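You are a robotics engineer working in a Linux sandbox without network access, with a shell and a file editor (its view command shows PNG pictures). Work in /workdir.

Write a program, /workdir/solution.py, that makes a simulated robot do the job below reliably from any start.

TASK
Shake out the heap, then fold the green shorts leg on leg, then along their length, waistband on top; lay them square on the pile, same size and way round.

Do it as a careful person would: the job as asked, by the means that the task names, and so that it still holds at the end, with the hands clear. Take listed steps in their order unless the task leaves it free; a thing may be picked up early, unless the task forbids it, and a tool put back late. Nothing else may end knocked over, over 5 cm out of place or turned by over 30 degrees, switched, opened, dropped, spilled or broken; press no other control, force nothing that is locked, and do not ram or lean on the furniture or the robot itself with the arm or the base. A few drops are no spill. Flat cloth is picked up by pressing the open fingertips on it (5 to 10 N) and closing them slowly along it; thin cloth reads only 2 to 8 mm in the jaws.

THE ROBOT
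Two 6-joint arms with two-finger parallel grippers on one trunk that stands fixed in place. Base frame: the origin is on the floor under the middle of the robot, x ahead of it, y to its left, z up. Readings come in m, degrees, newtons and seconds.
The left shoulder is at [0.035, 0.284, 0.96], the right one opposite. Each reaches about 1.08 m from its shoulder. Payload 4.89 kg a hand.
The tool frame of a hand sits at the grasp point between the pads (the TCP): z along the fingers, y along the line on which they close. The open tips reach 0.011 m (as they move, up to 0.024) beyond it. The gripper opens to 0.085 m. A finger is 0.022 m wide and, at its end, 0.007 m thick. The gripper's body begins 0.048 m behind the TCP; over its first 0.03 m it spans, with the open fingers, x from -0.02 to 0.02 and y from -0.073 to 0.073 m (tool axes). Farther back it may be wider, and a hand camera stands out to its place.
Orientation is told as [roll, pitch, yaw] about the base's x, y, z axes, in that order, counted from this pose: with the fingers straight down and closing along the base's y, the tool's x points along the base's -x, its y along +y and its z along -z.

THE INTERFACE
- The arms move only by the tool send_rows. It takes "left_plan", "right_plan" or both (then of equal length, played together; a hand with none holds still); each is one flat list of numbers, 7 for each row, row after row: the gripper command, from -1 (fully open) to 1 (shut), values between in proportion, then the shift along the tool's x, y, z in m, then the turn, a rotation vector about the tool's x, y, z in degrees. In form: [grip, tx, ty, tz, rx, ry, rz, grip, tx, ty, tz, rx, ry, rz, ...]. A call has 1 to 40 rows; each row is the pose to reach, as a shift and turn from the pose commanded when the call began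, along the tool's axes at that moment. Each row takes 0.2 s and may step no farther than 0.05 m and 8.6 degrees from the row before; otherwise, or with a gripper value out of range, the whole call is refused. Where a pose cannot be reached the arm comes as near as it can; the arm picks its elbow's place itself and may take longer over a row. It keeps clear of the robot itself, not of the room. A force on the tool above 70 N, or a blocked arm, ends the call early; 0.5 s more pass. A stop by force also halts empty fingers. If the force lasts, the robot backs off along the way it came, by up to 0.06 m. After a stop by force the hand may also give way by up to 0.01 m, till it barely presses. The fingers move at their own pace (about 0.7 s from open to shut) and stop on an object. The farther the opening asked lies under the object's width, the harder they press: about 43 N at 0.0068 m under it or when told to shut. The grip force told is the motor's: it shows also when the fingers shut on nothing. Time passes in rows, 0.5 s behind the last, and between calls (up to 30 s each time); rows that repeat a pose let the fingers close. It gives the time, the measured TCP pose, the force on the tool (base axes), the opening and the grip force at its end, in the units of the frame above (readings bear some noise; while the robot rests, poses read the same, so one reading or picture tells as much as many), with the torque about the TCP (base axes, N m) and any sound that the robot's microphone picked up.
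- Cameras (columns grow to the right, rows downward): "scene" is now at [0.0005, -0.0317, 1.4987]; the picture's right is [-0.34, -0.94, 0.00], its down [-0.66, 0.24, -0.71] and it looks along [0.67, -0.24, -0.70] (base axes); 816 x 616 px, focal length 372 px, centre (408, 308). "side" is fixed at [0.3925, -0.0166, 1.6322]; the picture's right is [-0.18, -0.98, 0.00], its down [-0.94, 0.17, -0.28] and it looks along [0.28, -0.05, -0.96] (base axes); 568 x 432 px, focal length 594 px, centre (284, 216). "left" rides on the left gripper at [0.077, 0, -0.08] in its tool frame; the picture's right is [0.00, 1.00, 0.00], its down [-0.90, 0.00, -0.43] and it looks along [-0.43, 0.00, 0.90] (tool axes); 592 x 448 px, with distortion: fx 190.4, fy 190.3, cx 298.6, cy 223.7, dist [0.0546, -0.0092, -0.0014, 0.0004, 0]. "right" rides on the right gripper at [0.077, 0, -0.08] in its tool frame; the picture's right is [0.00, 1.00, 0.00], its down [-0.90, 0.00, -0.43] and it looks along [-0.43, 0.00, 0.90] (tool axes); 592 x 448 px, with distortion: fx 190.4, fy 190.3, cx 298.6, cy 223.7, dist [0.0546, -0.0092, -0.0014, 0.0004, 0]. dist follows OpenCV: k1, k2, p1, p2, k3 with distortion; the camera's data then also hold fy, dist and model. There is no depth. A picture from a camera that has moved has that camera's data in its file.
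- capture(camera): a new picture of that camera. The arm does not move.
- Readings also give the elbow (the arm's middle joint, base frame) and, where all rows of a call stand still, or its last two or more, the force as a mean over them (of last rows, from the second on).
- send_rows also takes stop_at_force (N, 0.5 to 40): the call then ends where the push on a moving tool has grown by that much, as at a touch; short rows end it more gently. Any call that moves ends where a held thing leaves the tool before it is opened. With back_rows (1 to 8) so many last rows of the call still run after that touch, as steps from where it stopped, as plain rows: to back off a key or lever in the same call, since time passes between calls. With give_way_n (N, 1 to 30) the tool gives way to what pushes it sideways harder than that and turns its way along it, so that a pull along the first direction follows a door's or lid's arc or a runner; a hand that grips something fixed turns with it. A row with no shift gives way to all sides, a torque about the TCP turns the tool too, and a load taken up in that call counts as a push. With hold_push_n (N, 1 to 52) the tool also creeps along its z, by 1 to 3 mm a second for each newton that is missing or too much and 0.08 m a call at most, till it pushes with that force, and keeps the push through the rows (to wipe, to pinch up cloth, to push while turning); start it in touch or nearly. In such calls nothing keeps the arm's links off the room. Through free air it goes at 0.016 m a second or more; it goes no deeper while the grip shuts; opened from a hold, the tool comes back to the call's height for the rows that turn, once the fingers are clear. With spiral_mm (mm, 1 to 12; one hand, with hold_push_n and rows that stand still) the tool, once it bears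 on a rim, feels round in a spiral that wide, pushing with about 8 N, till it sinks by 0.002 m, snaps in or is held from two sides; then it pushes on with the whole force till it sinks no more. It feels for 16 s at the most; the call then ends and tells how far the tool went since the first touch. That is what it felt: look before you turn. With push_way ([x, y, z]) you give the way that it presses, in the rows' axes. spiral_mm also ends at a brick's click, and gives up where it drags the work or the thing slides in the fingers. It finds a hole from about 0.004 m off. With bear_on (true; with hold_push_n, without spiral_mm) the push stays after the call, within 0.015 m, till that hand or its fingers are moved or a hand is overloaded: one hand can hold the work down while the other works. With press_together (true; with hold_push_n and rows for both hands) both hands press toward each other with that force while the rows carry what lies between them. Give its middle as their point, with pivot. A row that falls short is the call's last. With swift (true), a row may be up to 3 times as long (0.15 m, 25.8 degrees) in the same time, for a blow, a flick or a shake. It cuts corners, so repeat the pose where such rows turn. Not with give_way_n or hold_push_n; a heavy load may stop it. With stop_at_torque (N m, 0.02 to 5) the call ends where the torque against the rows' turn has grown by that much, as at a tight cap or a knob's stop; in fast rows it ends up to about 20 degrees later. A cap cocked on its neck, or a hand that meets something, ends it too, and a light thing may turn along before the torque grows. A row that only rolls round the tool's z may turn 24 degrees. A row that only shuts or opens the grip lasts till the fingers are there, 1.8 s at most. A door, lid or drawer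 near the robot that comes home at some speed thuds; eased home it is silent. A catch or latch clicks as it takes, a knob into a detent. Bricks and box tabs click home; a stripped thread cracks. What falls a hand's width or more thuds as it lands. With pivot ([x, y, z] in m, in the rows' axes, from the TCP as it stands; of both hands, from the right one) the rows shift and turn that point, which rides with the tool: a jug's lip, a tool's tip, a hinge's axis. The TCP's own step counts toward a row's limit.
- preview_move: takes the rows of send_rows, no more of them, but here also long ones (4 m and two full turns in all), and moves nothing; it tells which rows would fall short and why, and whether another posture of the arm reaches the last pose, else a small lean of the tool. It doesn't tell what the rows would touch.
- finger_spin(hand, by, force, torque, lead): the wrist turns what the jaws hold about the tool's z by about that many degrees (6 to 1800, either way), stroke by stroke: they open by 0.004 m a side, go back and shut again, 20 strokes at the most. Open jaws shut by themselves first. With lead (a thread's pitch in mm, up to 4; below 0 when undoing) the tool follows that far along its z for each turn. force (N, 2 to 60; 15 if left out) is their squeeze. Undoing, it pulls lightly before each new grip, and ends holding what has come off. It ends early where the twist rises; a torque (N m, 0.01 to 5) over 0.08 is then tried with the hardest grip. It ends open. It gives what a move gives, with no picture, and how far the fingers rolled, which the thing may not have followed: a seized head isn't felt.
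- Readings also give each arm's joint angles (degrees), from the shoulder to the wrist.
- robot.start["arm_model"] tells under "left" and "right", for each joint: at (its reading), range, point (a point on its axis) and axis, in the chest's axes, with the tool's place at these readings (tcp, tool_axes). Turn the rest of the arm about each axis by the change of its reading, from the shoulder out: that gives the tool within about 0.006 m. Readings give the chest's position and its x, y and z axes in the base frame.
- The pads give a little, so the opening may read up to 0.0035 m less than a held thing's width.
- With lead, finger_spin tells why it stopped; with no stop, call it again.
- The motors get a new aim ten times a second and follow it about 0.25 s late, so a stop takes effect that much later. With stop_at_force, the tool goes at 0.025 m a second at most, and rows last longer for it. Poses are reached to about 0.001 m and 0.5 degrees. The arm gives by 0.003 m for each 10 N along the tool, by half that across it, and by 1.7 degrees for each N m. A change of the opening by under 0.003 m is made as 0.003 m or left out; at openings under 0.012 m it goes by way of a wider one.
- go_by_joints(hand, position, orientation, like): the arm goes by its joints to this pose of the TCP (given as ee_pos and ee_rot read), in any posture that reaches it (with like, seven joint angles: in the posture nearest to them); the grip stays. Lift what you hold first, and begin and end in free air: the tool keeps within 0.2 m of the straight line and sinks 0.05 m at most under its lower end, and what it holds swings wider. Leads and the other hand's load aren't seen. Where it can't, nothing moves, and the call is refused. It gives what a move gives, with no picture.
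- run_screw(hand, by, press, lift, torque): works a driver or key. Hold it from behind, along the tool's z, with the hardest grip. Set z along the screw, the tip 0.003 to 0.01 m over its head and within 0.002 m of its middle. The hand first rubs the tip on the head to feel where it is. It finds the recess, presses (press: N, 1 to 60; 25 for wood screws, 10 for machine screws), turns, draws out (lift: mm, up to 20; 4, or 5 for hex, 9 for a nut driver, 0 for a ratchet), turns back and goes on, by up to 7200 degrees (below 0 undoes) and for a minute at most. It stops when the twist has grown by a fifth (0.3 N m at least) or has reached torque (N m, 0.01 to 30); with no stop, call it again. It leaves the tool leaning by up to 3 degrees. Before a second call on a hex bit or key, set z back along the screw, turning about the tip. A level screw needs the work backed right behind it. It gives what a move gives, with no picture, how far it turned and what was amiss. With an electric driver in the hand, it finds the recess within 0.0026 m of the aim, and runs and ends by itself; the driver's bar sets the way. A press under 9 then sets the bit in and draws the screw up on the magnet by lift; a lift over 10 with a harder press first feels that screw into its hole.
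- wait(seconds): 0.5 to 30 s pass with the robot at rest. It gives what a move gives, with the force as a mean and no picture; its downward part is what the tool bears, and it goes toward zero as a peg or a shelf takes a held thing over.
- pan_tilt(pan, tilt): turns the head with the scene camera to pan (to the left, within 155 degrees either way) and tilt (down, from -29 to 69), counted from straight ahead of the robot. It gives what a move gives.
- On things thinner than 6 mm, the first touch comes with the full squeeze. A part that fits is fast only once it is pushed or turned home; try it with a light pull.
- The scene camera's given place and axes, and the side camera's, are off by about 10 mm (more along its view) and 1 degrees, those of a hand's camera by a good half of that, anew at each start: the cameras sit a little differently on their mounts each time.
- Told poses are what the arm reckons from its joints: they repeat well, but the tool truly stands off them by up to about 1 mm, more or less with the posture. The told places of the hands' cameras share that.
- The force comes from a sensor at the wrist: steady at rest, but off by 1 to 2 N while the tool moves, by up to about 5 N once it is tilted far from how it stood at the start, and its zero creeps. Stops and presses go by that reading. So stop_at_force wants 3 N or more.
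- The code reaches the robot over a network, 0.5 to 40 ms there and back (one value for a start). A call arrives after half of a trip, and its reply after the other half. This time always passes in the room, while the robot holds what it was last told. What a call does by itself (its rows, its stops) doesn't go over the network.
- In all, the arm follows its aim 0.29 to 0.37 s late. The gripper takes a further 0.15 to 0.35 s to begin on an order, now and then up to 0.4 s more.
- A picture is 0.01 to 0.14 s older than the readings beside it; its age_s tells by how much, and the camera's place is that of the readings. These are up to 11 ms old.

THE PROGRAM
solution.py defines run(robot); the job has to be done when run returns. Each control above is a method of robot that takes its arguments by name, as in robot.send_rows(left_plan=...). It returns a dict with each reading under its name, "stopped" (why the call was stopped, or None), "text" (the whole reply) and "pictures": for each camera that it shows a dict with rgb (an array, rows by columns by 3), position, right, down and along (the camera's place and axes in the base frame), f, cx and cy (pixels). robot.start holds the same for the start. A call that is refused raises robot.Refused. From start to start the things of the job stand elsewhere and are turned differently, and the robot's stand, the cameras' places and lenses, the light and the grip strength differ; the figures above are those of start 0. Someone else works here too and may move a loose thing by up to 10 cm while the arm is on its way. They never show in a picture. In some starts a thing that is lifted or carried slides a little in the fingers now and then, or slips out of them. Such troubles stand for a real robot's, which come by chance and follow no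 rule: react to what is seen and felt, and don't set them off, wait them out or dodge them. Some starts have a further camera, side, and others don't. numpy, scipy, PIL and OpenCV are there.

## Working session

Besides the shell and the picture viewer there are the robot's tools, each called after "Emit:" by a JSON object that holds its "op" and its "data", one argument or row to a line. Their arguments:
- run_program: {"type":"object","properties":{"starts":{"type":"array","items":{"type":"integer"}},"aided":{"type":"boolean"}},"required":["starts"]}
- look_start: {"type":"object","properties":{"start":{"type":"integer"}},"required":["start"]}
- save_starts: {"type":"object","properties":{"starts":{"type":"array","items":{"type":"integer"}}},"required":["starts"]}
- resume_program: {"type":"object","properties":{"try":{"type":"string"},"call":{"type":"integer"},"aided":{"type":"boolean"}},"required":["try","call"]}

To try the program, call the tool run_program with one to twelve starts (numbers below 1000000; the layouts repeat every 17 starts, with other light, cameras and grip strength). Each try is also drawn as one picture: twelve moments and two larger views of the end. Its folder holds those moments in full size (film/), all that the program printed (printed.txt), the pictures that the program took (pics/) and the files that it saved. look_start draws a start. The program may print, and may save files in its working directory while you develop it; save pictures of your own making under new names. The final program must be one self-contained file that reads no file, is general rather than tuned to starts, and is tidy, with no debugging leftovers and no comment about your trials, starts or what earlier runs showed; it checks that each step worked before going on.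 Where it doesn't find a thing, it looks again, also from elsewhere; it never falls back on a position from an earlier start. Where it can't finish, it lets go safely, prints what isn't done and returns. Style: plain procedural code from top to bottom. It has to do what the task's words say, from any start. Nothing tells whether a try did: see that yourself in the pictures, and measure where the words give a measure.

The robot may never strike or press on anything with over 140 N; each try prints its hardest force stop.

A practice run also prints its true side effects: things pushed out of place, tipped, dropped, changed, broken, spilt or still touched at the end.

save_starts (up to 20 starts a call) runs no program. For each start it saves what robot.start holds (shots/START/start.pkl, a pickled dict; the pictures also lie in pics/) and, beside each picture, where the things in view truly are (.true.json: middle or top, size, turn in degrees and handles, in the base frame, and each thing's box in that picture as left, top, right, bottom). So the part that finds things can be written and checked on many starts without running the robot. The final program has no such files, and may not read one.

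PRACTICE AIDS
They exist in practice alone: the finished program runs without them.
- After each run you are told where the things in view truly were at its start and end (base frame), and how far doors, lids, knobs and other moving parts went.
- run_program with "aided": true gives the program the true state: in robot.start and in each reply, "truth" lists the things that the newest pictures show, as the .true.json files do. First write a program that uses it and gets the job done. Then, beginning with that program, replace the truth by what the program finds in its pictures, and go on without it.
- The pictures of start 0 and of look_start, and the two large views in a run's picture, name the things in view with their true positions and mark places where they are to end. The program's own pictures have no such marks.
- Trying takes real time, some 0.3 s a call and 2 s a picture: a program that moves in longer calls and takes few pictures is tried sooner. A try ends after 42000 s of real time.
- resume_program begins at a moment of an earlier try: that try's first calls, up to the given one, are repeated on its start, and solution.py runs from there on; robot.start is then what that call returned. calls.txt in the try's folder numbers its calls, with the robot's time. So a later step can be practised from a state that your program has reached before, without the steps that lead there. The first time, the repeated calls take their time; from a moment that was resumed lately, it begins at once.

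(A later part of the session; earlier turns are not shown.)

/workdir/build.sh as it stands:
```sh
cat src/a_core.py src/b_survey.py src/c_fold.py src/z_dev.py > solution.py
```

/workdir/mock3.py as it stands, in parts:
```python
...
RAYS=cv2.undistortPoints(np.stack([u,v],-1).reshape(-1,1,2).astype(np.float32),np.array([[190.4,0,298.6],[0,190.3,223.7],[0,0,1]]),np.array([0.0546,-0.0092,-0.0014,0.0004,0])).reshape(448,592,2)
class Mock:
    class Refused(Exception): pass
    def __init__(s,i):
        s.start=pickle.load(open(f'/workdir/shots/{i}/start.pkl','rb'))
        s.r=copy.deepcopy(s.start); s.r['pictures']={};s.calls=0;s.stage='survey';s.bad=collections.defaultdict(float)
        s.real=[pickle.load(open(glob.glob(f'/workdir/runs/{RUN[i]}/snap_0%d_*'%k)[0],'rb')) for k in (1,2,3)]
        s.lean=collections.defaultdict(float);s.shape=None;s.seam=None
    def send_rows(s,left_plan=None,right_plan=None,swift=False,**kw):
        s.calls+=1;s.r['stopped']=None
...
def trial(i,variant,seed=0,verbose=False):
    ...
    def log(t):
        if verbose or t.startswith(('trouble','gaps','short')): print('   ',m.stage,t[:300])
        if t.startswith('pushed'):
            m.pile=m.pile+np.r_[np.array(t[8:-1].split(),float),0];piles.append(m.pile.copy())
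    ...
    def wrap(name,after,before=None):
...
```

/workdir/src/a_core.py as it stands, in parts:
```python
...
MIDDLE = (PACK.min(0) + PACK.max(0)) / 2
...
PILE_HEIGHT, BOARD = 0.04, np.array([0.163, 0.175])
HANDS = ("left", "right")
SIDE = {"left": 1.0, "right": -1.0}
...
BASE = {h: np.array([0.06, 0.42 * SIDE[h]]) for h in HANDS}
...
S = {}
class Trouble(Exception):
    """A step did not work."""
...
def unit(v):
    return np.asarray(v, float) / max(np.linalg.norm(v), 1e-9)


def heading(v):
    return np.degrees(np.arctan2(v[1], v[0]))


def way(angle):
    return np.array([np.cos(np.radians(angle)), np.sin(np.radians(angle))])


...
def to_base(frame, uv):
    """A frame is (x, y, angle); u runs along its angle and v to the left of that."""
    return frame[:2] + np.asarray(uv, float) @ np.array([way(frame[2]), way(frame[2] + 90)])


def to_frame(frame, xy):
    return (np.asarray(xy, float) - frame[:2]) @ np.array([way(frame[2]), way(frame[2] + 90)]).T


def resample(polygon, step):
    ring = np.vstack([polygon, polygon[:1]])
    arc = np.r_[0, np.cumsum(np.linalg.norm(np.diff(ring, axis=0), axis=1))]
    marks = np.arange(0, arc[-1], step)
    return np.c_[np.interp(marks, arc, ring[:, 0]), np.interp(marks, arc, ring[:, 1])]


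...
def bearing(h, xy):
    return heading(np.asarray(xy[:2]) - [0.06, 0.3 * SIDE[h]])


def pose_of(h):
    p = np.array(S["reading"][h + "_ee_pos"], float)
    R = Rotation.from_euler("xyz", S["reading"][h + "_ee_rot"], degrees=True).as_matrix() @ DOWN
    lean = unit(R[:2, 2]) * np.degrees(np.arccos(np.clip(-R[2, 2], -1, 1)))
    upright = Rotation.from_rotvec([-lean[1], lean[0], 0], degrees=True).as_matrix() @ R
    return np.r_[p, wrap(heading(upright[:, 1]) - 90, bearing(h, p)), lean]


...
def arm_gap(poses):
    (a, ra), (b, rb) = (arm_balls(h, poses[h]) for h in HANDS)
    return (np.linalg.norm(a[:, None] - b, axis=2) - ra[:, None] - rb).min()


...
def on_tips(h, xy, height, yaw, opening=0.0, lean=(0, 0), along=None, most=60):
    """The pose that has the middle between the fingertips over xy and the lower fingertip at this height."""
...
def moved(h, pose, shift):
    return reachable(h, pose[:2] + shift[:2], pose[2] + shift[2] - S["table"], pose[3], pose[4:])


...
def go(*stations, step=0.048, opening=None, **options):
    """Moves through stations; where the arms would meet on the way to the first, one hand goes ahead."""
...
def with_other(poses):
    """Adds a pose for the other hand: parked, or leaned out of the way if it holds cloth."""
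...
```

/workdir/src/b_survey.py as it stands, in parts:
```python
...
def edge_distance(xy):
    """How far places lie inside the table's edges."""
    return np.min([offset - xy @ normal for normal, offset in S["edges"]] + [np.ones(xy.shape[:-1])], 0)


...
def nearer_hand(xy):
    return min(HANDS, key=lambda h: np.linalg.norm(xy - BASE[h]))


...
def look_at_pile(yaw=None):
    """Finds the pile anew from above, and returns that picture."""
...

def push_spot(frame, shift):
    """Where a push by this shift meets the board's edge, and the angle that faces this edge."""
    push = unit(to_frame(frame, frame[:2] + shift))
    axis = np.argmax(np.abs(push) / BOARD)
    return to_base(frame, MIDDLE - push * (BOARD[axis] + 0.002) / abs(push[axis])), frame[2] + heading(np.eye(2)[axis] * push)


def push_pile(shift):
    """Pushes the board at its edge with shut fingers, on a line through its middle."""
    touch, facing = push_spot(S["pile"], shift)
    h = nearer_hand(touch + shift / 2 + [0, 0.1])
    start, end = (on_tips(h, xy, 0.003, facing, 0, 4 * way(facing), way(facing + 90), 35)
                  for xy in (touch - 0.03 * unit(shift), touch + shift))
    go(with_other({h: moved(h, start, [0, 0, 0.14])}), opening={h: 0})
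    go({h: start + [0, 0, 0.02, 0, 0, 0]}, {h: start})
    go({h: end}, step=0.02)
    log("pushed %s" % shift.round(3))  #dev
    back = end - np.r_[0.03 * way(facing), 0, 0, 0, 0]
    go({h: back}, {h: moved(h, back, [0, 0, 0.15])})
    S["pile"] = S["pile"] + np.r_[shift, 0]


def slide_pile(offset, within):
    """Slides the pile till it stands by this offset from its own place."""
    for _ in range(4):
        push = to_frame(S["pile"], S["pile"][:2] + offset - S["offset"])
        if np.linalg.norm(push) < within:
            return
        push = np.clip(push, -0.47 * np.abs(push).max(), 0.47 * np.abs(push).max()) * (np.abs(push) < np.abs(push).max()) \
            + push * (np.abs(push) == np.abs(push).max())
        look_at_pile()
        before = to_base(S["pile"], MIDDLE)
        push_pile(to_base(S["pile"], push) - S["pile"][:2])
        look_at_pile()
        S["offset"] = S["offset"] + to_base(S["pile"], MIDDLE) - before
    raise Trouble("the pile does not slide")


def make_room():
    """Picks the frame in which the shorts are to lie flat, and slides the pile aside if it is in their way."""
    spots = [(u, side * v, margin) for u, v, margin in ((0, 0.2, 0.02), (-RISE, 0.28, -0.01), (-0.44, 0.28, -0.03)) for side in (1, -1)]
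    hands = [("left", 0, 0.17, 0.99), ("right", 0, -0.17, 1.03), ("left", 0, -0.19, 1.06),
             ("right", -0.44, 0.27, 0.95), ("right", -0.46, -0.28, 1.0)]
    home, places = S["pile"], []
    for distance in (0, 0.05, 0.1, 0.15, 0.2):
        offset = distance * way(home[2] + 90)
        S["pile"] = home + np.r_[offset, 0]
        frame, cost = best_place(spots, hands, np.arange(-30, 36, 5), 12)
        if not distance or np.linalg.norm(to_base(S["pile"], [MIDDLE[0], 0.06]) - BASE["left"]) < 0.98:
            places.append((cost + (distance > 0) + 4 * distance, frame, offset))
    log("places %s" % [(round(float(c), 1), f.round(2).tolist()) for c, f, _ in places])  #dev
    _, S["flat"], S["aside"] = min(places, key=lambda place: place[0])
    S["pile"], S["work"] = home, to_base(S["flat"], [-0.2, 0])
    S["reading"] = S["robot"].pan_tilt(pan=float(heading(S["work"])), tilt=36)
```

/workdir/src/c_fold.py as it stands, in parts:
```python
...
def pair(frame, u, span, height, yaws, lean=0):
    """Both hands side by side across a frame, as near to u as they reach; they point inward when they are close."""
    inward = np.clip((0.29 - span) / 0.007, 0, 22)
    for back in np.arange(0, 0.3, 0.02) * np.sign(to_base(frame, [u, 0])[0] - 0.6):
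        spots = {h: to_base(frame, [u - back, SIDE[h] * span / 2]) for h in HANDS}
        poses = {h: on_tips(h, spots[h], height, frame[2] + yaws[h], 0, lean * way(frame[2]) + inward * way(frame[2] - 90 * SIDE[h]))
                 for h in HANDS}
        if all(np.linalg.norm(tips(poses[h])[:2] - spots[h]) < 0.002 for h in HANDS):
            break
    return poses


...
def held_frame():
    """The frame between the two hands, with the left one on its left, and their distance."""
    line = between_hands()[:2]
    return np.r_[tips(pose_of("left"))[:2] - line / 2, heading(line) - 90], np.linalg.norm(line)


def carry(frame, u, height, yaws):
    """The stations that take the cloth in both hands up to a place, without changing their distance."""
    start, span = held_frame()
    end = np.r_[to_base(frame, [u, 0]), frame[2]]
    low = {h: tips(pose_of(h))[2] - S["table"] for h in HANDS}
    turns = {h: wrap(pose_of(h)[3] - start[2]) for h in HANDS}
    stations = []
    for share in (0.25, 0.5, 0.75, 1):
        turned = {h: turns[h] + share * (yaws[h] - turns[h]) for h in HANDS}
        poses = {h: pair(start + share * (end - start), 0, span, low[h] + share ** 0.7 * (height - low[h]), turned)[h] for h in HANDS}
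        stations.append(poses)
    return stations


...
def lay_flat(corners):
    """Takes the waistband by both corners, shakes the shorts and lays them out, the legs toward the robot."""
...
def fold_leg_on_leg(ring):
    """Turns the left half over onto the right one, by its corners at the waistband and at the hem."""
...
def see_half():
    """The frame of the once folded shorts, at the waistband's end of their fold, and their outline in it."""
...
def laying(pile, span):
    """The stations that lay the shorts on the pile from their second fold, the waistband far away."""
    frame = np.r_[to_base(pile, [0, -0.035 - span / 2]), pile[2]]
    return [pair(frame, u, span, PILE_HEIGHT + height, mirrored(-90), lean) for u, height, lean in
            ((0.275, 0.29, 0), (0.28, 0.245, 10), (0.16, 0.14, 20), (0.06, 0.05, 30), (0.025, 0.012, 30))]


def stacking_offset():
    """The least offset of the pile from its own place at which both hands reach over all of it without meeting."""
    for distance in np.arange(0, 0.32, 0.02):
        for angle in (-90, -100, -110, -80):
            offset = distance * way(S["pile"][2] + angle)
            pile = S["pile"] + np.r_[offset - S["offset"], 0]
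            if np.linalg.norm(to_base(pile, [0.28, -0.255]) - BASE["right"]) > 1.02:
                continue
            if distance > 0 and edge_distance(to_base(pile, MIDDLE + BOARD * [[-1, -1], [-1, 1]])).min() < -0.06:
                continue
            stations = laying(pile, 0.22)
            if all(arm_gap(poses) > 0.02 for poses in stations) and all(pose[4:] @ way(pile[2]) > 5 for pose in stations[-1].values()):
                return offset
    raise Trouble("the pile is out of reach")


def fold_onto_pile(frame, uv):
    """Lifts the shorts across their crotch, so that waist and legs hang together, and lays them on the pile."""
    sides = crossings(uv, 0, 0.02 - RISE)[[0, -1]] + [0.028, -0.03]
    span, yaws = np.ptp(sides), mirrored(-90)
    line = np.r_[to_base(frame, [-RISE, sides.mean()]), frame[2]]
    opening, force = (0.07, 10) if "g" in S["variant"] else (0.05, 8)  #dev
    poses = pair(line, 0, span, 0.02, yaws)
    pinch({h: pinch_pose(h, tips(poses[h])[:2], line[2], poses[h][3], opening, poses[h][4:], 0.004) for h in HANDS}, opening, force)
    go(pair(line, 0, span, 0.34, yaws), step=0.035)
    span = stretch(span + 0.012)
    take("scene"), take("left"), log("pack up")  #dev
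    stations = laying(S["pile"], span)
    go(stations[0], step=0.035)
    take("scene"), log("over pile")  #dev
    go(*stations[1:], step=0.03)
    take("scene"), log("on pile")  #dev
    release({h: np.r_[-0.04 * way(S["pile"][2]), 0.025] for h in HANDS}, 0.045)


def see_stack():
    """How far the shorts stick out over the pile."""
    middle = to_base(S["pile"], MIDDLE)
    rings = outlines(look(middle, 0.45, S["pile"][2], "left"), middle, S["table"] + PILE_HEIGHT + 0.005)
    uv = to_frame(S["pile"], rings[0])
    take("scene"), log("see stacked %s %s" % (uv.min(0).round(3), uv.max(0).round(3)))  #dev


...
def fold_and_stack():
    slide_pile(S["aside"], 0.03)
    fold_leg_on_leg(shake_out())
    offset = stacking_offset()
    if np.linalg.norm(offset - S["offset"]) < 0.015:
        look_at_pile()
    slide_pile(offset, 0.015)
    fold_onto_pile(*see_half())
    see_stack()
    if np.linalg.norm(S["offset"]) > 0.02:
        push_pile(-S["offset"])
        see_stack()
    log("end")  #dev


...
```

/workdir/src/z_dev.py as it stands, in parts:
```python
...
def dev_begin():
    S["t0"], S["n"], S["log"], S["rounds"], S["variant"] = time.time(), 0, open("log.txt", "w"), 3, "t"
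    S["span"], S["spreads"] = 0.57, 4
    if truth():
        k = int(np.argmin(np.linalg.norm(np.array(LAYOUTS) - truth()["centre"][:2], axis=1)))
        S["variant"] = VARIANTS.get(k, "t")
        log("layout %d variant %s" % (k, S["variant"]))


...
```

View /workdir/tmp/a.png

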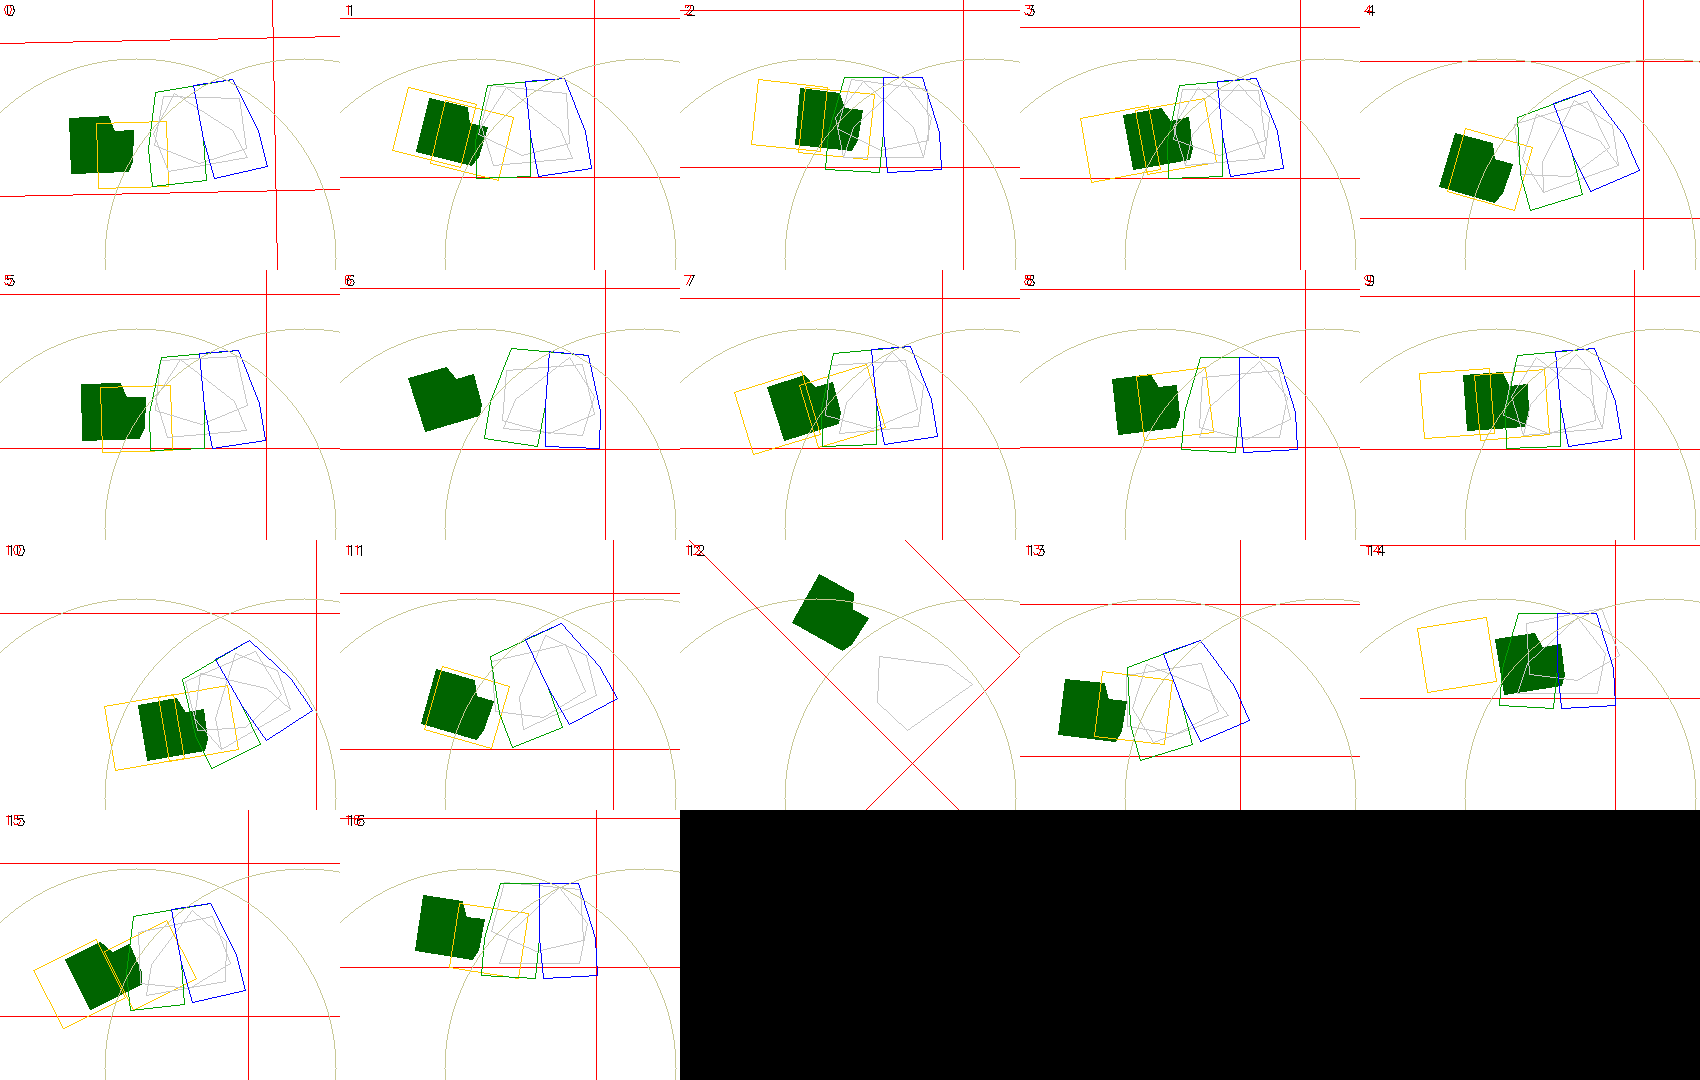

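```bash
cd /workdir; python - <<'E'
s=open('src/c_fold.py').read()
s=s.replace('''        poses = {h: on_tips(h, spots[h], height, frame[2] + yaws[h], 0, lean * way(frame[2]) + inward * way(frame[2] - 90 * SIDE[h]))
                 for h in HANDS}
''','''        poses = {h: on_tips(h, spots[h], height, np.clip(frame[2] + yaws[h], *bearing(h, spots[h]) + np.array([-135, 135])), 0,
                            lean * way(frame[2]) + inward * way(frame[2] - 90 * SIDE[h])) for h in HANDS}
''')
s=s.replace('''    turns = {h: wrap(pose_of(h)[3] - start[2]) for h in HANDS}''','''    turns = {h: pose_of(h)[3] - start[2] for h in HANDS}''')
a=s.index('def stacking_offset(');b=s.index('def fold_onto_pile(')
s=s[:a]+'''def stacking_offset(ring):
    """The least offset of the pile from its own place at which both hands reach over all of it, clear of an outline."""
    places = []
    for u in np.arange(-0.14, 0.05, 0.02):
        for v in np.arange(-0.3, 0.01, 0.02):
            offset = to_base(S["pile"], [u, v]) - S["pile"][:2]
            pile = S["pile"] + np.r_[offset - S["offset"], 0]
            overhang = -edge_distance(to_base(pile, MIDDLE + BOARD * [[-1, -1], [-1, 1]])).min()
            gap = (np.abs(to_frame(pile, ring) - MIDDLE) - BOARD).max(1).min()
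            reach = np.linalg.norm(to_base(pile, [0.28, -0.255]) - BASE["right"])
            if reach < 1.06 and overhang < 0.09:
                places.append((abs(v) + 1.5 * abs(u) + 3 * max(reach - 1.02, 0) + 10 * max(0.02 - gap, 0), offset, pile))
    for _, offset, pile in sorted(places, key=lambda place: place[0]):
        stations = laying(pile, 0.22)
        if all(arm_gap(poses) > 0.015 for poses in stations) and all(pose[4:] @ way(pile[2]) > 5 for pose in stations[-1].values()):
            log("stacking cost %.2f" % _)  #dev
            return offset
    raise Trouble("the pile is out of reach")


'''+s[b:]
s=s.replace('''    offset = stacking_offset()
''','''    offset = stacking_offset(to_base(*see_half()))
''')
s=s.replace('''    if np.linalg.norm(S["offset"]) > 0.02:
        push_pile(-S["offset"])
        see_stack()
''','''    while np.linalg.norm(S["offset"]) > 0.02:
        S["offset"] = S["offset"] + push_pile(-S["offset"])
    see_stack()
''')
open('src/c_fold.py','w').write(s)
s=open('src/b_survey.py').read()
a=s.index('def push_spot(');b=s.index('def make_room(')
s=s[:a]+'''def push_pile(shift):
    """Pushes the board at one edge with shut fingers, on a line through its middle; returns the part of the shift made."""
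    pile = S["pile"]
    push = to_frame(pile, pile[:2] + shift)
    axis = np.argmax(np.abs(push))
    push[1 - axis] = np.clip(push[1 - axis], -0.45 * abs(push[axis]), 0.45 * abs(push[axis]))
    shift, facing = to_base(pile, push) - pile[:2], pile[2] + heading(np.eye(2)[axis] * push)
    touch = to_base(pile, MIDDLE - push * (BOARD[axis] + 0.002) / abs(push[axis]))
    h = nearer_hand(touch + shift / 2 + [0, 0.1])
    start, end = (on_tips(h, xy, 0.003, facing, 0, 4 * way(facing), way(facing + 90), 35)
                  for xy in (touch - 0.03 * unit(shift), touch + shift))
    go(with_other({h: moved(h, start, [0, 0, 0.14])}), opening={h: 0})
    go({h: start + [0, 0, 0.02, 0, 0, 0]}, {h: start})
    go({h: end}, step=0.02)
    log("pushed %s" % shift.round(3))  #dev
    back = end - np.r_[0.03 * way(facing), 0, 0, 0, 0]
    go({h: back}, {h: moved(h, back, [0, 0, 0.15])})
    S["pile"] = pile + np.r_[shift, 0]
    return shift


def slide_pile(offset, within):
    """Slides the pile till it stands by this offset from its own place."""
    look_at_pile()
    for _ in range(4):
        if np.linalg.norm(offset - S["offset"]) < within:
            return
        before = to_base(S["pile"], MIDDLE)
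        push_pile(offset - S["offset"])
        look_at_pile()
        S["offset"] = S["offset"] + to_base(S["pile"], MIDDLE) - before
    raise Trouble("the pile does not slide")


'''+s[b:]
s=s.replace("np.arange(-30, 36, 5), 12)","np.arange(-30, 26, 5), 12)")
open('src/b_survey.py','w').write(s)
s=open('src/c_fold.py').read()
s=s.replace('''    offset = stacking_offset(to_base(*see_half()))
    if np.linalg.norm(offset - S["offset"]) < 0.015:
        look_at_pile()
    slide_pile(offset, 0.015)
''','''    slide_pile(stacking_offset(to_base(*see_half())), 0.015)
''')
open('src/c_fold.py','w').write(s)
E
sed -i "s/t.startswith(('trouble','gaps','short'))/t.startswith(('trouble','gaps','short','stacking'))/" mock3.py
sh build.sh; time python mock3.py 0,1,2,3,4,5,6,7,8,9,10,11,12,13,14,15,16 t | cut -c1-330 | grep -v "^ *[-0-9. ]*\]\|^  *0\.\|^ *$"
```

```text
    look stacking cost 0.20
0 t t 201 calls 94 [16, 16, 29, 33, 97, 19, 13, 17] flat [ 0.92  0.13 10.  ] aside 0.00 offset [0. 0.] gaps {}
    look stacking cost 0.10
1 t t 209 calls 99 [15, 26, 30, 33, 97, 19, 13, 17] flat [0.94 0.17 5.  ] aside 0.10 offset [0. 0.] gaps {'fold_leg': 0.04}
    look stacking cost 0.06
2 t t 212 calls 99 [16, 28, 29, 33, 97, 19, 13, 17] flat [0.96 0.08 0.  ] aside 0.20 offset [0. 0.] gaps {}
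    look stacking cost 0.09
3 t t 212 calls 99 [15, 29, 30, 33, 96, 19, 13, 17] flat [0.94 0.11 5.  ] aside 0.20 offset [0. 0.] gaps {}
    look stacking cost 0.00
4 t t 180 calls 85 [16, 5, 30, 33, 96, 19, 13, 18] flat [ 0.83  0.13 20.  ] aside 0.00 offset [0. 0.] gaps {'fold_ont': 0.05}
    look stacking cost 0.15
5 t t 200 calls 94 [15, 15, 29, 33, 97, 19, 13, 18] flat [0.93 0.1  5.  ] aside 0.00 offset [0. 0.] gaps {'fold_leg': 0.04}
    look stacking cost 0.42
6 t t 223 calls 103 [15, 31, 30, 33, 97, 19, 13, 17] flat [ 0.94  0.05 -5.  ] aside 0.00 offset [0. 0.] gaps {}
    look stacking cost 0.23
7 t t 225 calls 104 [15, 41, 29, 33, 96, 19, 13, 17] flat [0.95 0.14 5.  ] aside 0.15 offset [ 0. -0.] gaps {'fold_leg': 0.04}
    look stacking cost 0.18
8 t t 202 calls 94 [16, 15, 30, 33, 97, 18, 13, 17] flat [0.91 0.   0.  ] aside 0.00 offset [0. 0.] gaps {}
    look stacking cost 0.12
9 t t 211 calls 99 [16, 28, 29, 33, 96, 19, 13, 17] flat [0.94 0.12 5.  ] aside 0.20 offset [0. 0.] gaps {}
    look stacking cost 0.12
10 t t 211 calls 99 [17, 28, 29, 32, 94, 19, 13, 17] flat [ 0.77  0.   25.  ] aside 0.15 offset [0. 0.] gaps {}
    look stacking cost 0.00
11 t t 180 calls 85 [16, 5, 30, 33, 95, 19, 13, 18] flat [ 0.85  0.17 25.  ] aside 0.00 offset [0. 0.] gaps {'fold_ont': 0.03}
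    spread gaps [ 0.14  0.09  0.04 -0.01 -0.05 -0.09 -0.04 -0.04 -0.06 -0.09 -0.09 -0.09
 -0.1  -0.04  0.    0.05  0.04  0.05  0.08  0.12  0.18  0.23  0.23  0.23
        15.36581074,  -9.09776958]), 'right':
    spread trouble the arms would meet
Not done: too many tries
12 t t 107 calls 51 [16, 2, 30, 22] flat [8.6e-01 1.0e-02 2.5e+01] aside 0.00 offset [0. 0.] gaps {}
    look stacking cost 0.18
13 t t 201 calls 94 [16, 15, 30, 33, 97, 19, 13, 17] flat [ 0.78  0.38 20.  ] aside 0.00 offset [0. 0.] gaps {'look': 0.03, 'fold_ont': 0.0}
    look stacking cost 0.39
14 t t 221 calls 104 [16, 27, 30, 34, 98, 19, 13, 17] flat [0.98 0.11 0.  ] aside 0.10 offset [0. 0.] gaps {'fold_leg': 0.04}
    look stacking cost 0.32
15 t t 212 calls 99 [15, 28, 29, 33, 97, 18, 13, 17] flat [ 0.85  0.24 10.  ] aside 0.15 offset [-0.01 -0.  ] gaps {'fold_leg': 0.02}
    look stacking cost 0.22
16 t t 202 calls 94 [15, 16, 30, 33, 97, 19, 13, 17] flat [0.98 0.1  0.  ] aside 0.00 offset [0. 0.] gaps {'fold_leg': 0.04}
real	1m50.769s
user	1m45.743s
sys	0m8.516s
```

View /workdir/tmp/a.png

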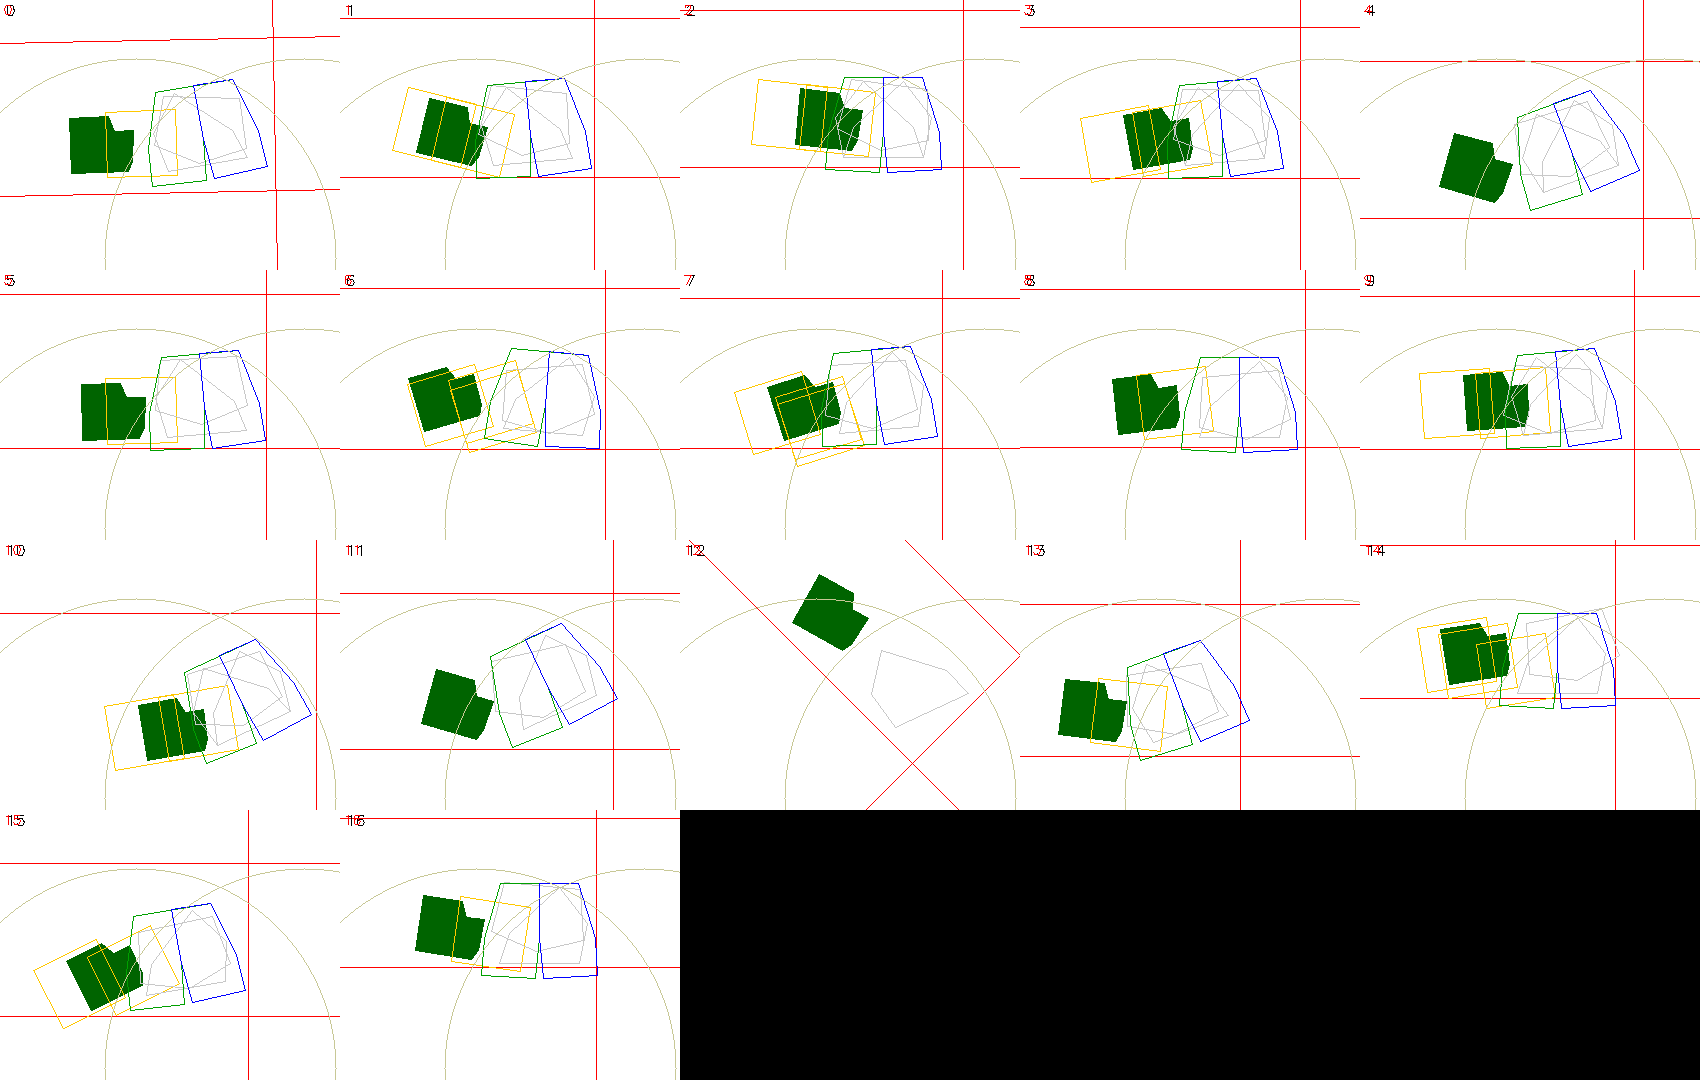

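```bash
cd /workdir; python mock3.py 12 t 0 v | tail -32 | cut -c1-400; for s in 1 2 3; do python mock3.py 10,11,12,13 t $s | cut -c1-200 | grep -v "^ *[-0-9. ]*\]\|^  *0\.\|^ *$\|stacking"; done
```

```text
    take_lowest_point shaken
    take_lowest_point hang 0.600
    take_lowest_point at
    take_lowest_point pinched
    take_lowest_point shaken
    take_lowest_point hang 0.600
    take_lowest_point at
    take_lowest_point pinched
    spread stretched 0.571 0.0
    spread shaken
    spread spread
    open_up released
    open_up see spread
    open_up edge -0.51 seam 0.00 chord 0.363 crook 0.015 filled 0.84
    open_up at
    open_up pinched
    spread stretched 0.570 0.0
    spread shaken
    spread spread
    open_up released
    open_up see spread
    open_up edge -0.53 seam 0.00 chord 0.358 crook 0.011 filled 0.84
    open_up at
    open_up pinched
    spread gaps [ 0.14  0.09  0.04 -0.01 -0.05 -0.09 -0.04 -0.04 -0.06 -0.09 -0.09 -0.09
 -0.1  -0.04  0.    0.05  0.04  0.05  0.08  0.12  0.18  0.23  0.23  0.23
  0.22  0.22  0.23  0.25  0.26] {'left': array([  0.69857301,  -0.13785221,   1.13162186, -32.85714286,
        15.36581074,  -9.09776958]), 'right':
    spread trouble the arms would meet
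    spread released
Not done: too many tries
12 t t 107 calls 51 [16, 2, 30, 22] flat [8.6e-01 1.0e-02 2.5e+01] aside 0.00 offset [0. 0.] gaps {}
    spread gaps [ 0.17  0.11  0.06  0.   -0.05 -0.08 -0.07 -0.07 -0.08 -0.08 -0.07 -0.08
 -0.08 -0.04  0.02  0.06  0.09  0.09  0.12  0.15  0.2   0.25  0.23  0.23
         7.04835466,  -4.87750801]), 'right':
    spread trouble the arms would meet
Not done: too many tries
10 t t 118 calls 56 [17, 13, 29, 21] flat [ 0.77  0.   25.  ] aside 0.15 offset [-0.03  0.15] gaps {}
11 t t 179 calls 85 [16, 5, 30, 33, 95, 19, 13, 18] flat [ 0.85  0.17 25.  ] aside 0.00 offset [0. 0.] gaps {'fold_ont': 0.03}
12 t t 201 calls 94 [16, 15, 30, 33, 97, 19, 13, 18] flat [8.6e-01 1.0e-02 2.5e+01] aside 0.00 offset [0. 0.] gaps {'fold_leg': 0.05}
13 t t 203 calls 94 [16, 15, 30, 33, 98, 19, 13, 17] flat [ 0.78  0.38 20.  ] aside 0.00 offset [0. 0.] gaps {'look': 0.03, 'fold_ont': 0.0}
10 t t 210 calls 99 [17, 28, 29, 32, 95, 19, 13, 17] flat [ 0.77  0.   25.  ] aside 0.15 offset [0. 0.] gaps {}
11 t t 179 calls 85 [16, 5, 30, 33, 95, 19, 13, 18] flat [ 0.85  0.17 25.  ] aside 0.00 offset [0. 0.] gaps {'fold_ont': 0.03}
12 t t 201 calls 94 [16, 15, 30, 33, 97, 19, 13, 18] flat [8.6e-01 1.0e-02 2.5e+01] aside 0.00 offset [0. 0.] gaps {'fold_leg': 0.05}
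13 t t 202 calls 94 [16, 15, 30, 33, 97, 19, 13, 17] flat [ 0.78  0.38 20.  ] aside 0.00 offset [0. 0.] gaps {'look': 0.03, 'fold_ont': 0.0}
10 t t 211 calls 99 [17, 28, 29, 33, 94, 19, 13, 17] flat [ 0.77  0.   25.  ] aside 0.15 offset [0. 0.] gaps {}
11 t t 180 calls 85 [16, 5, 30, 33, 95, 19, 13, 18] flat [ 0.85  0.17 25.  ] aside 0.00 offset [0. 0.] gaps {'fold_ont': 0.03}
12 t t 201 calls 94 [16, 15, 30, 33, 97, 19, 13, 18] flat [8.6e-01 1.0e-02 2.5e+01] aside 0.00 offset [0. 0.] gaps {'fold_leg': 0.05}
13 t t 200 calls 94 [16, 15, 30, 33, 97, 19, 13, 17] flat [ 0.78  0.38 20.  ] aside 0.00 offset [0. 0.] gaps {'look': 0.03, 'fold_ont': 0.0}
```

```bash
cd /workdir; sed -i 's/print(.   .,m.stage,t\[:300\])/print("   ",m.stage," ".join(t.split())[:600])/' mock3.py; sed -i 's/^class Mock/np.set_printoptions(precision=2,suppress=True)\nclass Mock/' mock3.py; python mock3.py 12 t 0 | head -3;  python mock3.py 10 t 1 | head -3
```

```text
    spread gaps [ 0.14 0.09 0.04 -0.01 -0.05 -0.09 -0.04 -0.04 -0.06 -0.09 -0.09 -0.09 -0.1 -0.04 0. 0.05 0.04 0.05 0.08 0.12 0.18 0.23 0.23 0.23 0.22 0.22 0.23 0.25 0.26] {'left': array([ 0.7 , -0.14, 1.13, -32.86, 15.37, -9.1 ]), 'right': array([ 0.47, 0.14, 1.08, 28.66, 1.04, 0.98])}
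    spread trouble the arms would meet
Not done: too many tries
    spread gaps [ 0.17 0.11 0.06 0. -0.05 -0.08 -0.07 -0.07 -0.08 -0.08 -0.07 -0.08 -0.08 -0.04 0.02 0.06 0.09 0.09 0.12 0.15 0.2 0.25 0.23 0.23 0.21 0.22 0.23 0.24 0.26] {'left': array([ 0.57, -0.16, 1.11, -28.04, 7.05, -4.88]), 'right': array([ 0.41, 0.15, 1.06, 27.79, 0. , 0. ])}
    spread trouble the arms would meet
Not done: too many tries
```

```bash
cd /workdir; sed -i 's/line \/ 2, heading(line) - 90\], np.linalg.norm(line)/line \/ 2, wrap(heading(line) - 90)], np.linalg.norm(line)/' src/c_fold.py; sh build.sh; (python mock3.py 12,0,3,5,7,14 t 0; python mock3.py 10,13,16,4 tv 1) | cut -c1-500 | grep -v stacking & (python mock3.py 1,12,16,5 ng 2; python mock3.py 2,3,10,12,13,14 vrg 3) | cut -c1-500 | grep -v stacking; wait
```

```text
1 ng t 203 calls 99 [15, 26, 28, 30, 90, 19, 13, 17] flat [0.94 0.17 5.  ] aside 0.10 offset [0. 0.] gaps {'fold_leg': 0.04}
12 ng t 193 calls 94 [16, 15, 27, 30, 90, 19, 13, 18] flat [ 0.86  0.01 25.  ] aside 0.00 offset [0. 0.] gaps {'fold_leg': 0.05}
16 ng t 193 calls 94 [15, 16, 27, 30, 88, 19, 13, 17] flat [0.98 0.1  0.  ] aside 0.00 offset [0. 0.] gaps {'fold_leg': 0.04}
5 ng t 194 calls 94 [15, 15, 26, 30, 90, 19, 13, 18] flat [0.93 0.1  5.  ] aside 0.00 offset [0. 0.] gaps {'fold_leg': 0.04}
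2 vrg t 204 calls 99 [16, 28, 27, 30, 89, 19, 13, 17] flat [0.96 0.08 0.  ] aside 0.20 offset [0. 0.] gaps {'fold_leg': 0.04}
3 vrg t 205 calls 99 [15, 29, 28, 30, 90, 19, 13, 17] flat [0.94 0.11 5.  ] aside 0.20 offset [0. 0.] gaps {'fold_leg': 0.02}
10 vrg t 206 calls 99 [17, 28, 27, 30, 89, 19, 13, 17] flat [ 0.77  0.   25.  ] aside 0.15 offset [0. 0.] gaps {}
12 vrg t 194 calls 94 [16, 15, 27, 30, 90, 19, 13, 18] flat [ 0.86  0.01 25.  ] aside 0.00 offset [0. 0.] gaps {}
13 vrg t 192 calls 94 [16, 15, 28, 30, 90, 19, 13, 17] flat [ 0.78  0.38 20.  ] aside 0.00 offset [0. 0.] gaps {'look': 0.03, 'fold_ont': 0.0}
14 vrg t 209 calls 103 [16, 27, 27, 30, 89, 19, 13, 17] flat [0.98 0.11 0.  ] aside 0.10 offset [0. 0.] gaps {'fold_leg': 0.01}
12 t t 201 calls 94 [16, 15, 30, 33, 97, 19, 13, 18] flat [ 0.86  0.01 25.  ] aside 0.00 offset [0. 0.] gaps {'fold_leg': 0.05}
0 t t 201 calls 94 [16, 16, 29, 33, 97, 19, 13, 17] flat [ 0.92  0.13 10.  ] aside 0.00 offset [0. 0.] gaps {}
3 t t 212 calls 99 [15, 29, 30, 33, 96, 19, 13, 17] flat [0.94 0.11 5.  ] aside 0.20 offset [0. 0.] gaps {}
5 t t 200 calls 94 [15, 15, 29, 33, 97, 19, 13, 18] flat [0.93 0.1  5.  ] aside 0.00 offset [0. 0.] gaps {'fold_leg': 0.04}
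7 t t 225 calls 104 [15, 41, 29, 33, 96, 19, 13, 17] flat [0.95 0.14 5.  ] aside 0.15 offset [ 0. -0.] gaps {'fold_leg': 0.04}
14 t t 221 calls 104 [16, 27, 30, 34, 98, 19, 13, 17] flat [0.98 0.11 0.  ] aside 0.10 offset [0. 0.] gaps {'fold_leg': 0.04}
10 tv t 210 calls 99 [17, 28, 29, 32, 95, 19, 13, 17] flat [ 0.77  0.   25.  ] aside 0.15 offset [0. 0.] gaps {}
13 tv t 202 calls 94 [16, 15, 30, 33, 98, 19, 13, 17] flat [ 0.78  0.38 20.  ] aside 0.00 offset [0. 0.] gaps {'look': 0.03, 'fold_ont': 0.0}
16 tv t 201 calls 94 [15, 16, 30, 33, 97, 19, 13, 17] flat [0.98 0.1  0.  ] aside 0.00 offset [0. 0.] gaps {'fold_leg': 0.0}
4 tv t 180 calls 85 [16, 5, 30, 32, 95, 19, 13, 18] flat [ 0.83  0.13 20.  ] aside 0.00 offset [0. 0.] gaps {'fold_ont': 0.05}
```

```bash
cd /workdir; cat > src/y_dry.py <<'E'

_play = play
def play(paths, again=6, **options):
    t = S["reading"]["time"]
    r = _play(paths, again, **options)
    miss = max(np.linalg.norm(pose_of(h)[:3] - paths[h][-1][0][:3]) for h in paths)
    n = len(next(iter(paths.values())))
    slow = S["reading"]["time"] - t - 0.2 * n - 0.5
    if (miss > 0.004 or slow > 1.5) and not options: log("miss %.3f slow %.1f gap %.2f %s" % (miss, slow, arm_gap({h: pose_of(h) for h in HANDS}), S["reading"]["text"][:300].replace("\n", " ")))
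    return r
def pinch(poses, opening, force=7):
    go(with_other({h: moved(h, pose, [0, 0, 0.1]) for h, pose in poses.items()}), opening={h: opening for h in poses})
    go(poses)
    log("drypinch gap %.2f" % arm_gap({h: pose_of(h) for h in HANDS}))
    take("scene")
def stretch(longest): return longest
def check_hold(): pass
def fold_and_stack():
    global take
    FLAT=np.array([[0,.195],[0,-.195],[.275,-.277],[.46,-.29],[.475,-.02],[.27,0],[.475,.02],[.46,.29],[.275,.277]])*[-1,1]
    HALF=np.vstack([FLAT[[1,2,3,4,5]],[0,0]])
    slide_pile(S["aside"], 0.03)
    table = S["table"]; f = S["flat"]; real = take
    take = lambda c: None
    S["table"] = table + 0.14
    lay_flat({h: to_base(f, [-0.04, 0.19 * SIDE[h]]) for h in HANDS})
    take = lambda c: real(c) if c == "scene" else None
    fold_leg_on_leg(resample(to_base(f, FLAT[::-1]), 0.004))
    S["table"] = table; take = real
    half = resample(HALF[::-1], 0.004)
    slide_pile(stacking_offset(np.array([[5., 5.]])) * 0.6, 0.015)
    keep_pile = S["pile"]
    S["pile"] = S["pile"] + np.r_[stacking_offset(to_base(f, half)) - S["offset"], 0]
    S["table"] = table + 0.14
    take = lambda c: None
    fold_onto_pile(f, half)
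    S["table"] = table; take = real; S["pile"] = keep_pile
    while np.linalg.norm(S["offset"]) > 0.02:
        S["offset"] = S["offset"] + push_pile(-S["offset"])
    look_at_pile()
    log("end")
E
cat src/a_core.py src/b_survey.py src/c_fold.py src/z_dev.py src/y_dry.py | sed 's/open("log.txt", "w"), 3,/open("log.txt", "w"), 1,/' > solution.py; python -c "import solution"
```

```text
(no output)
```

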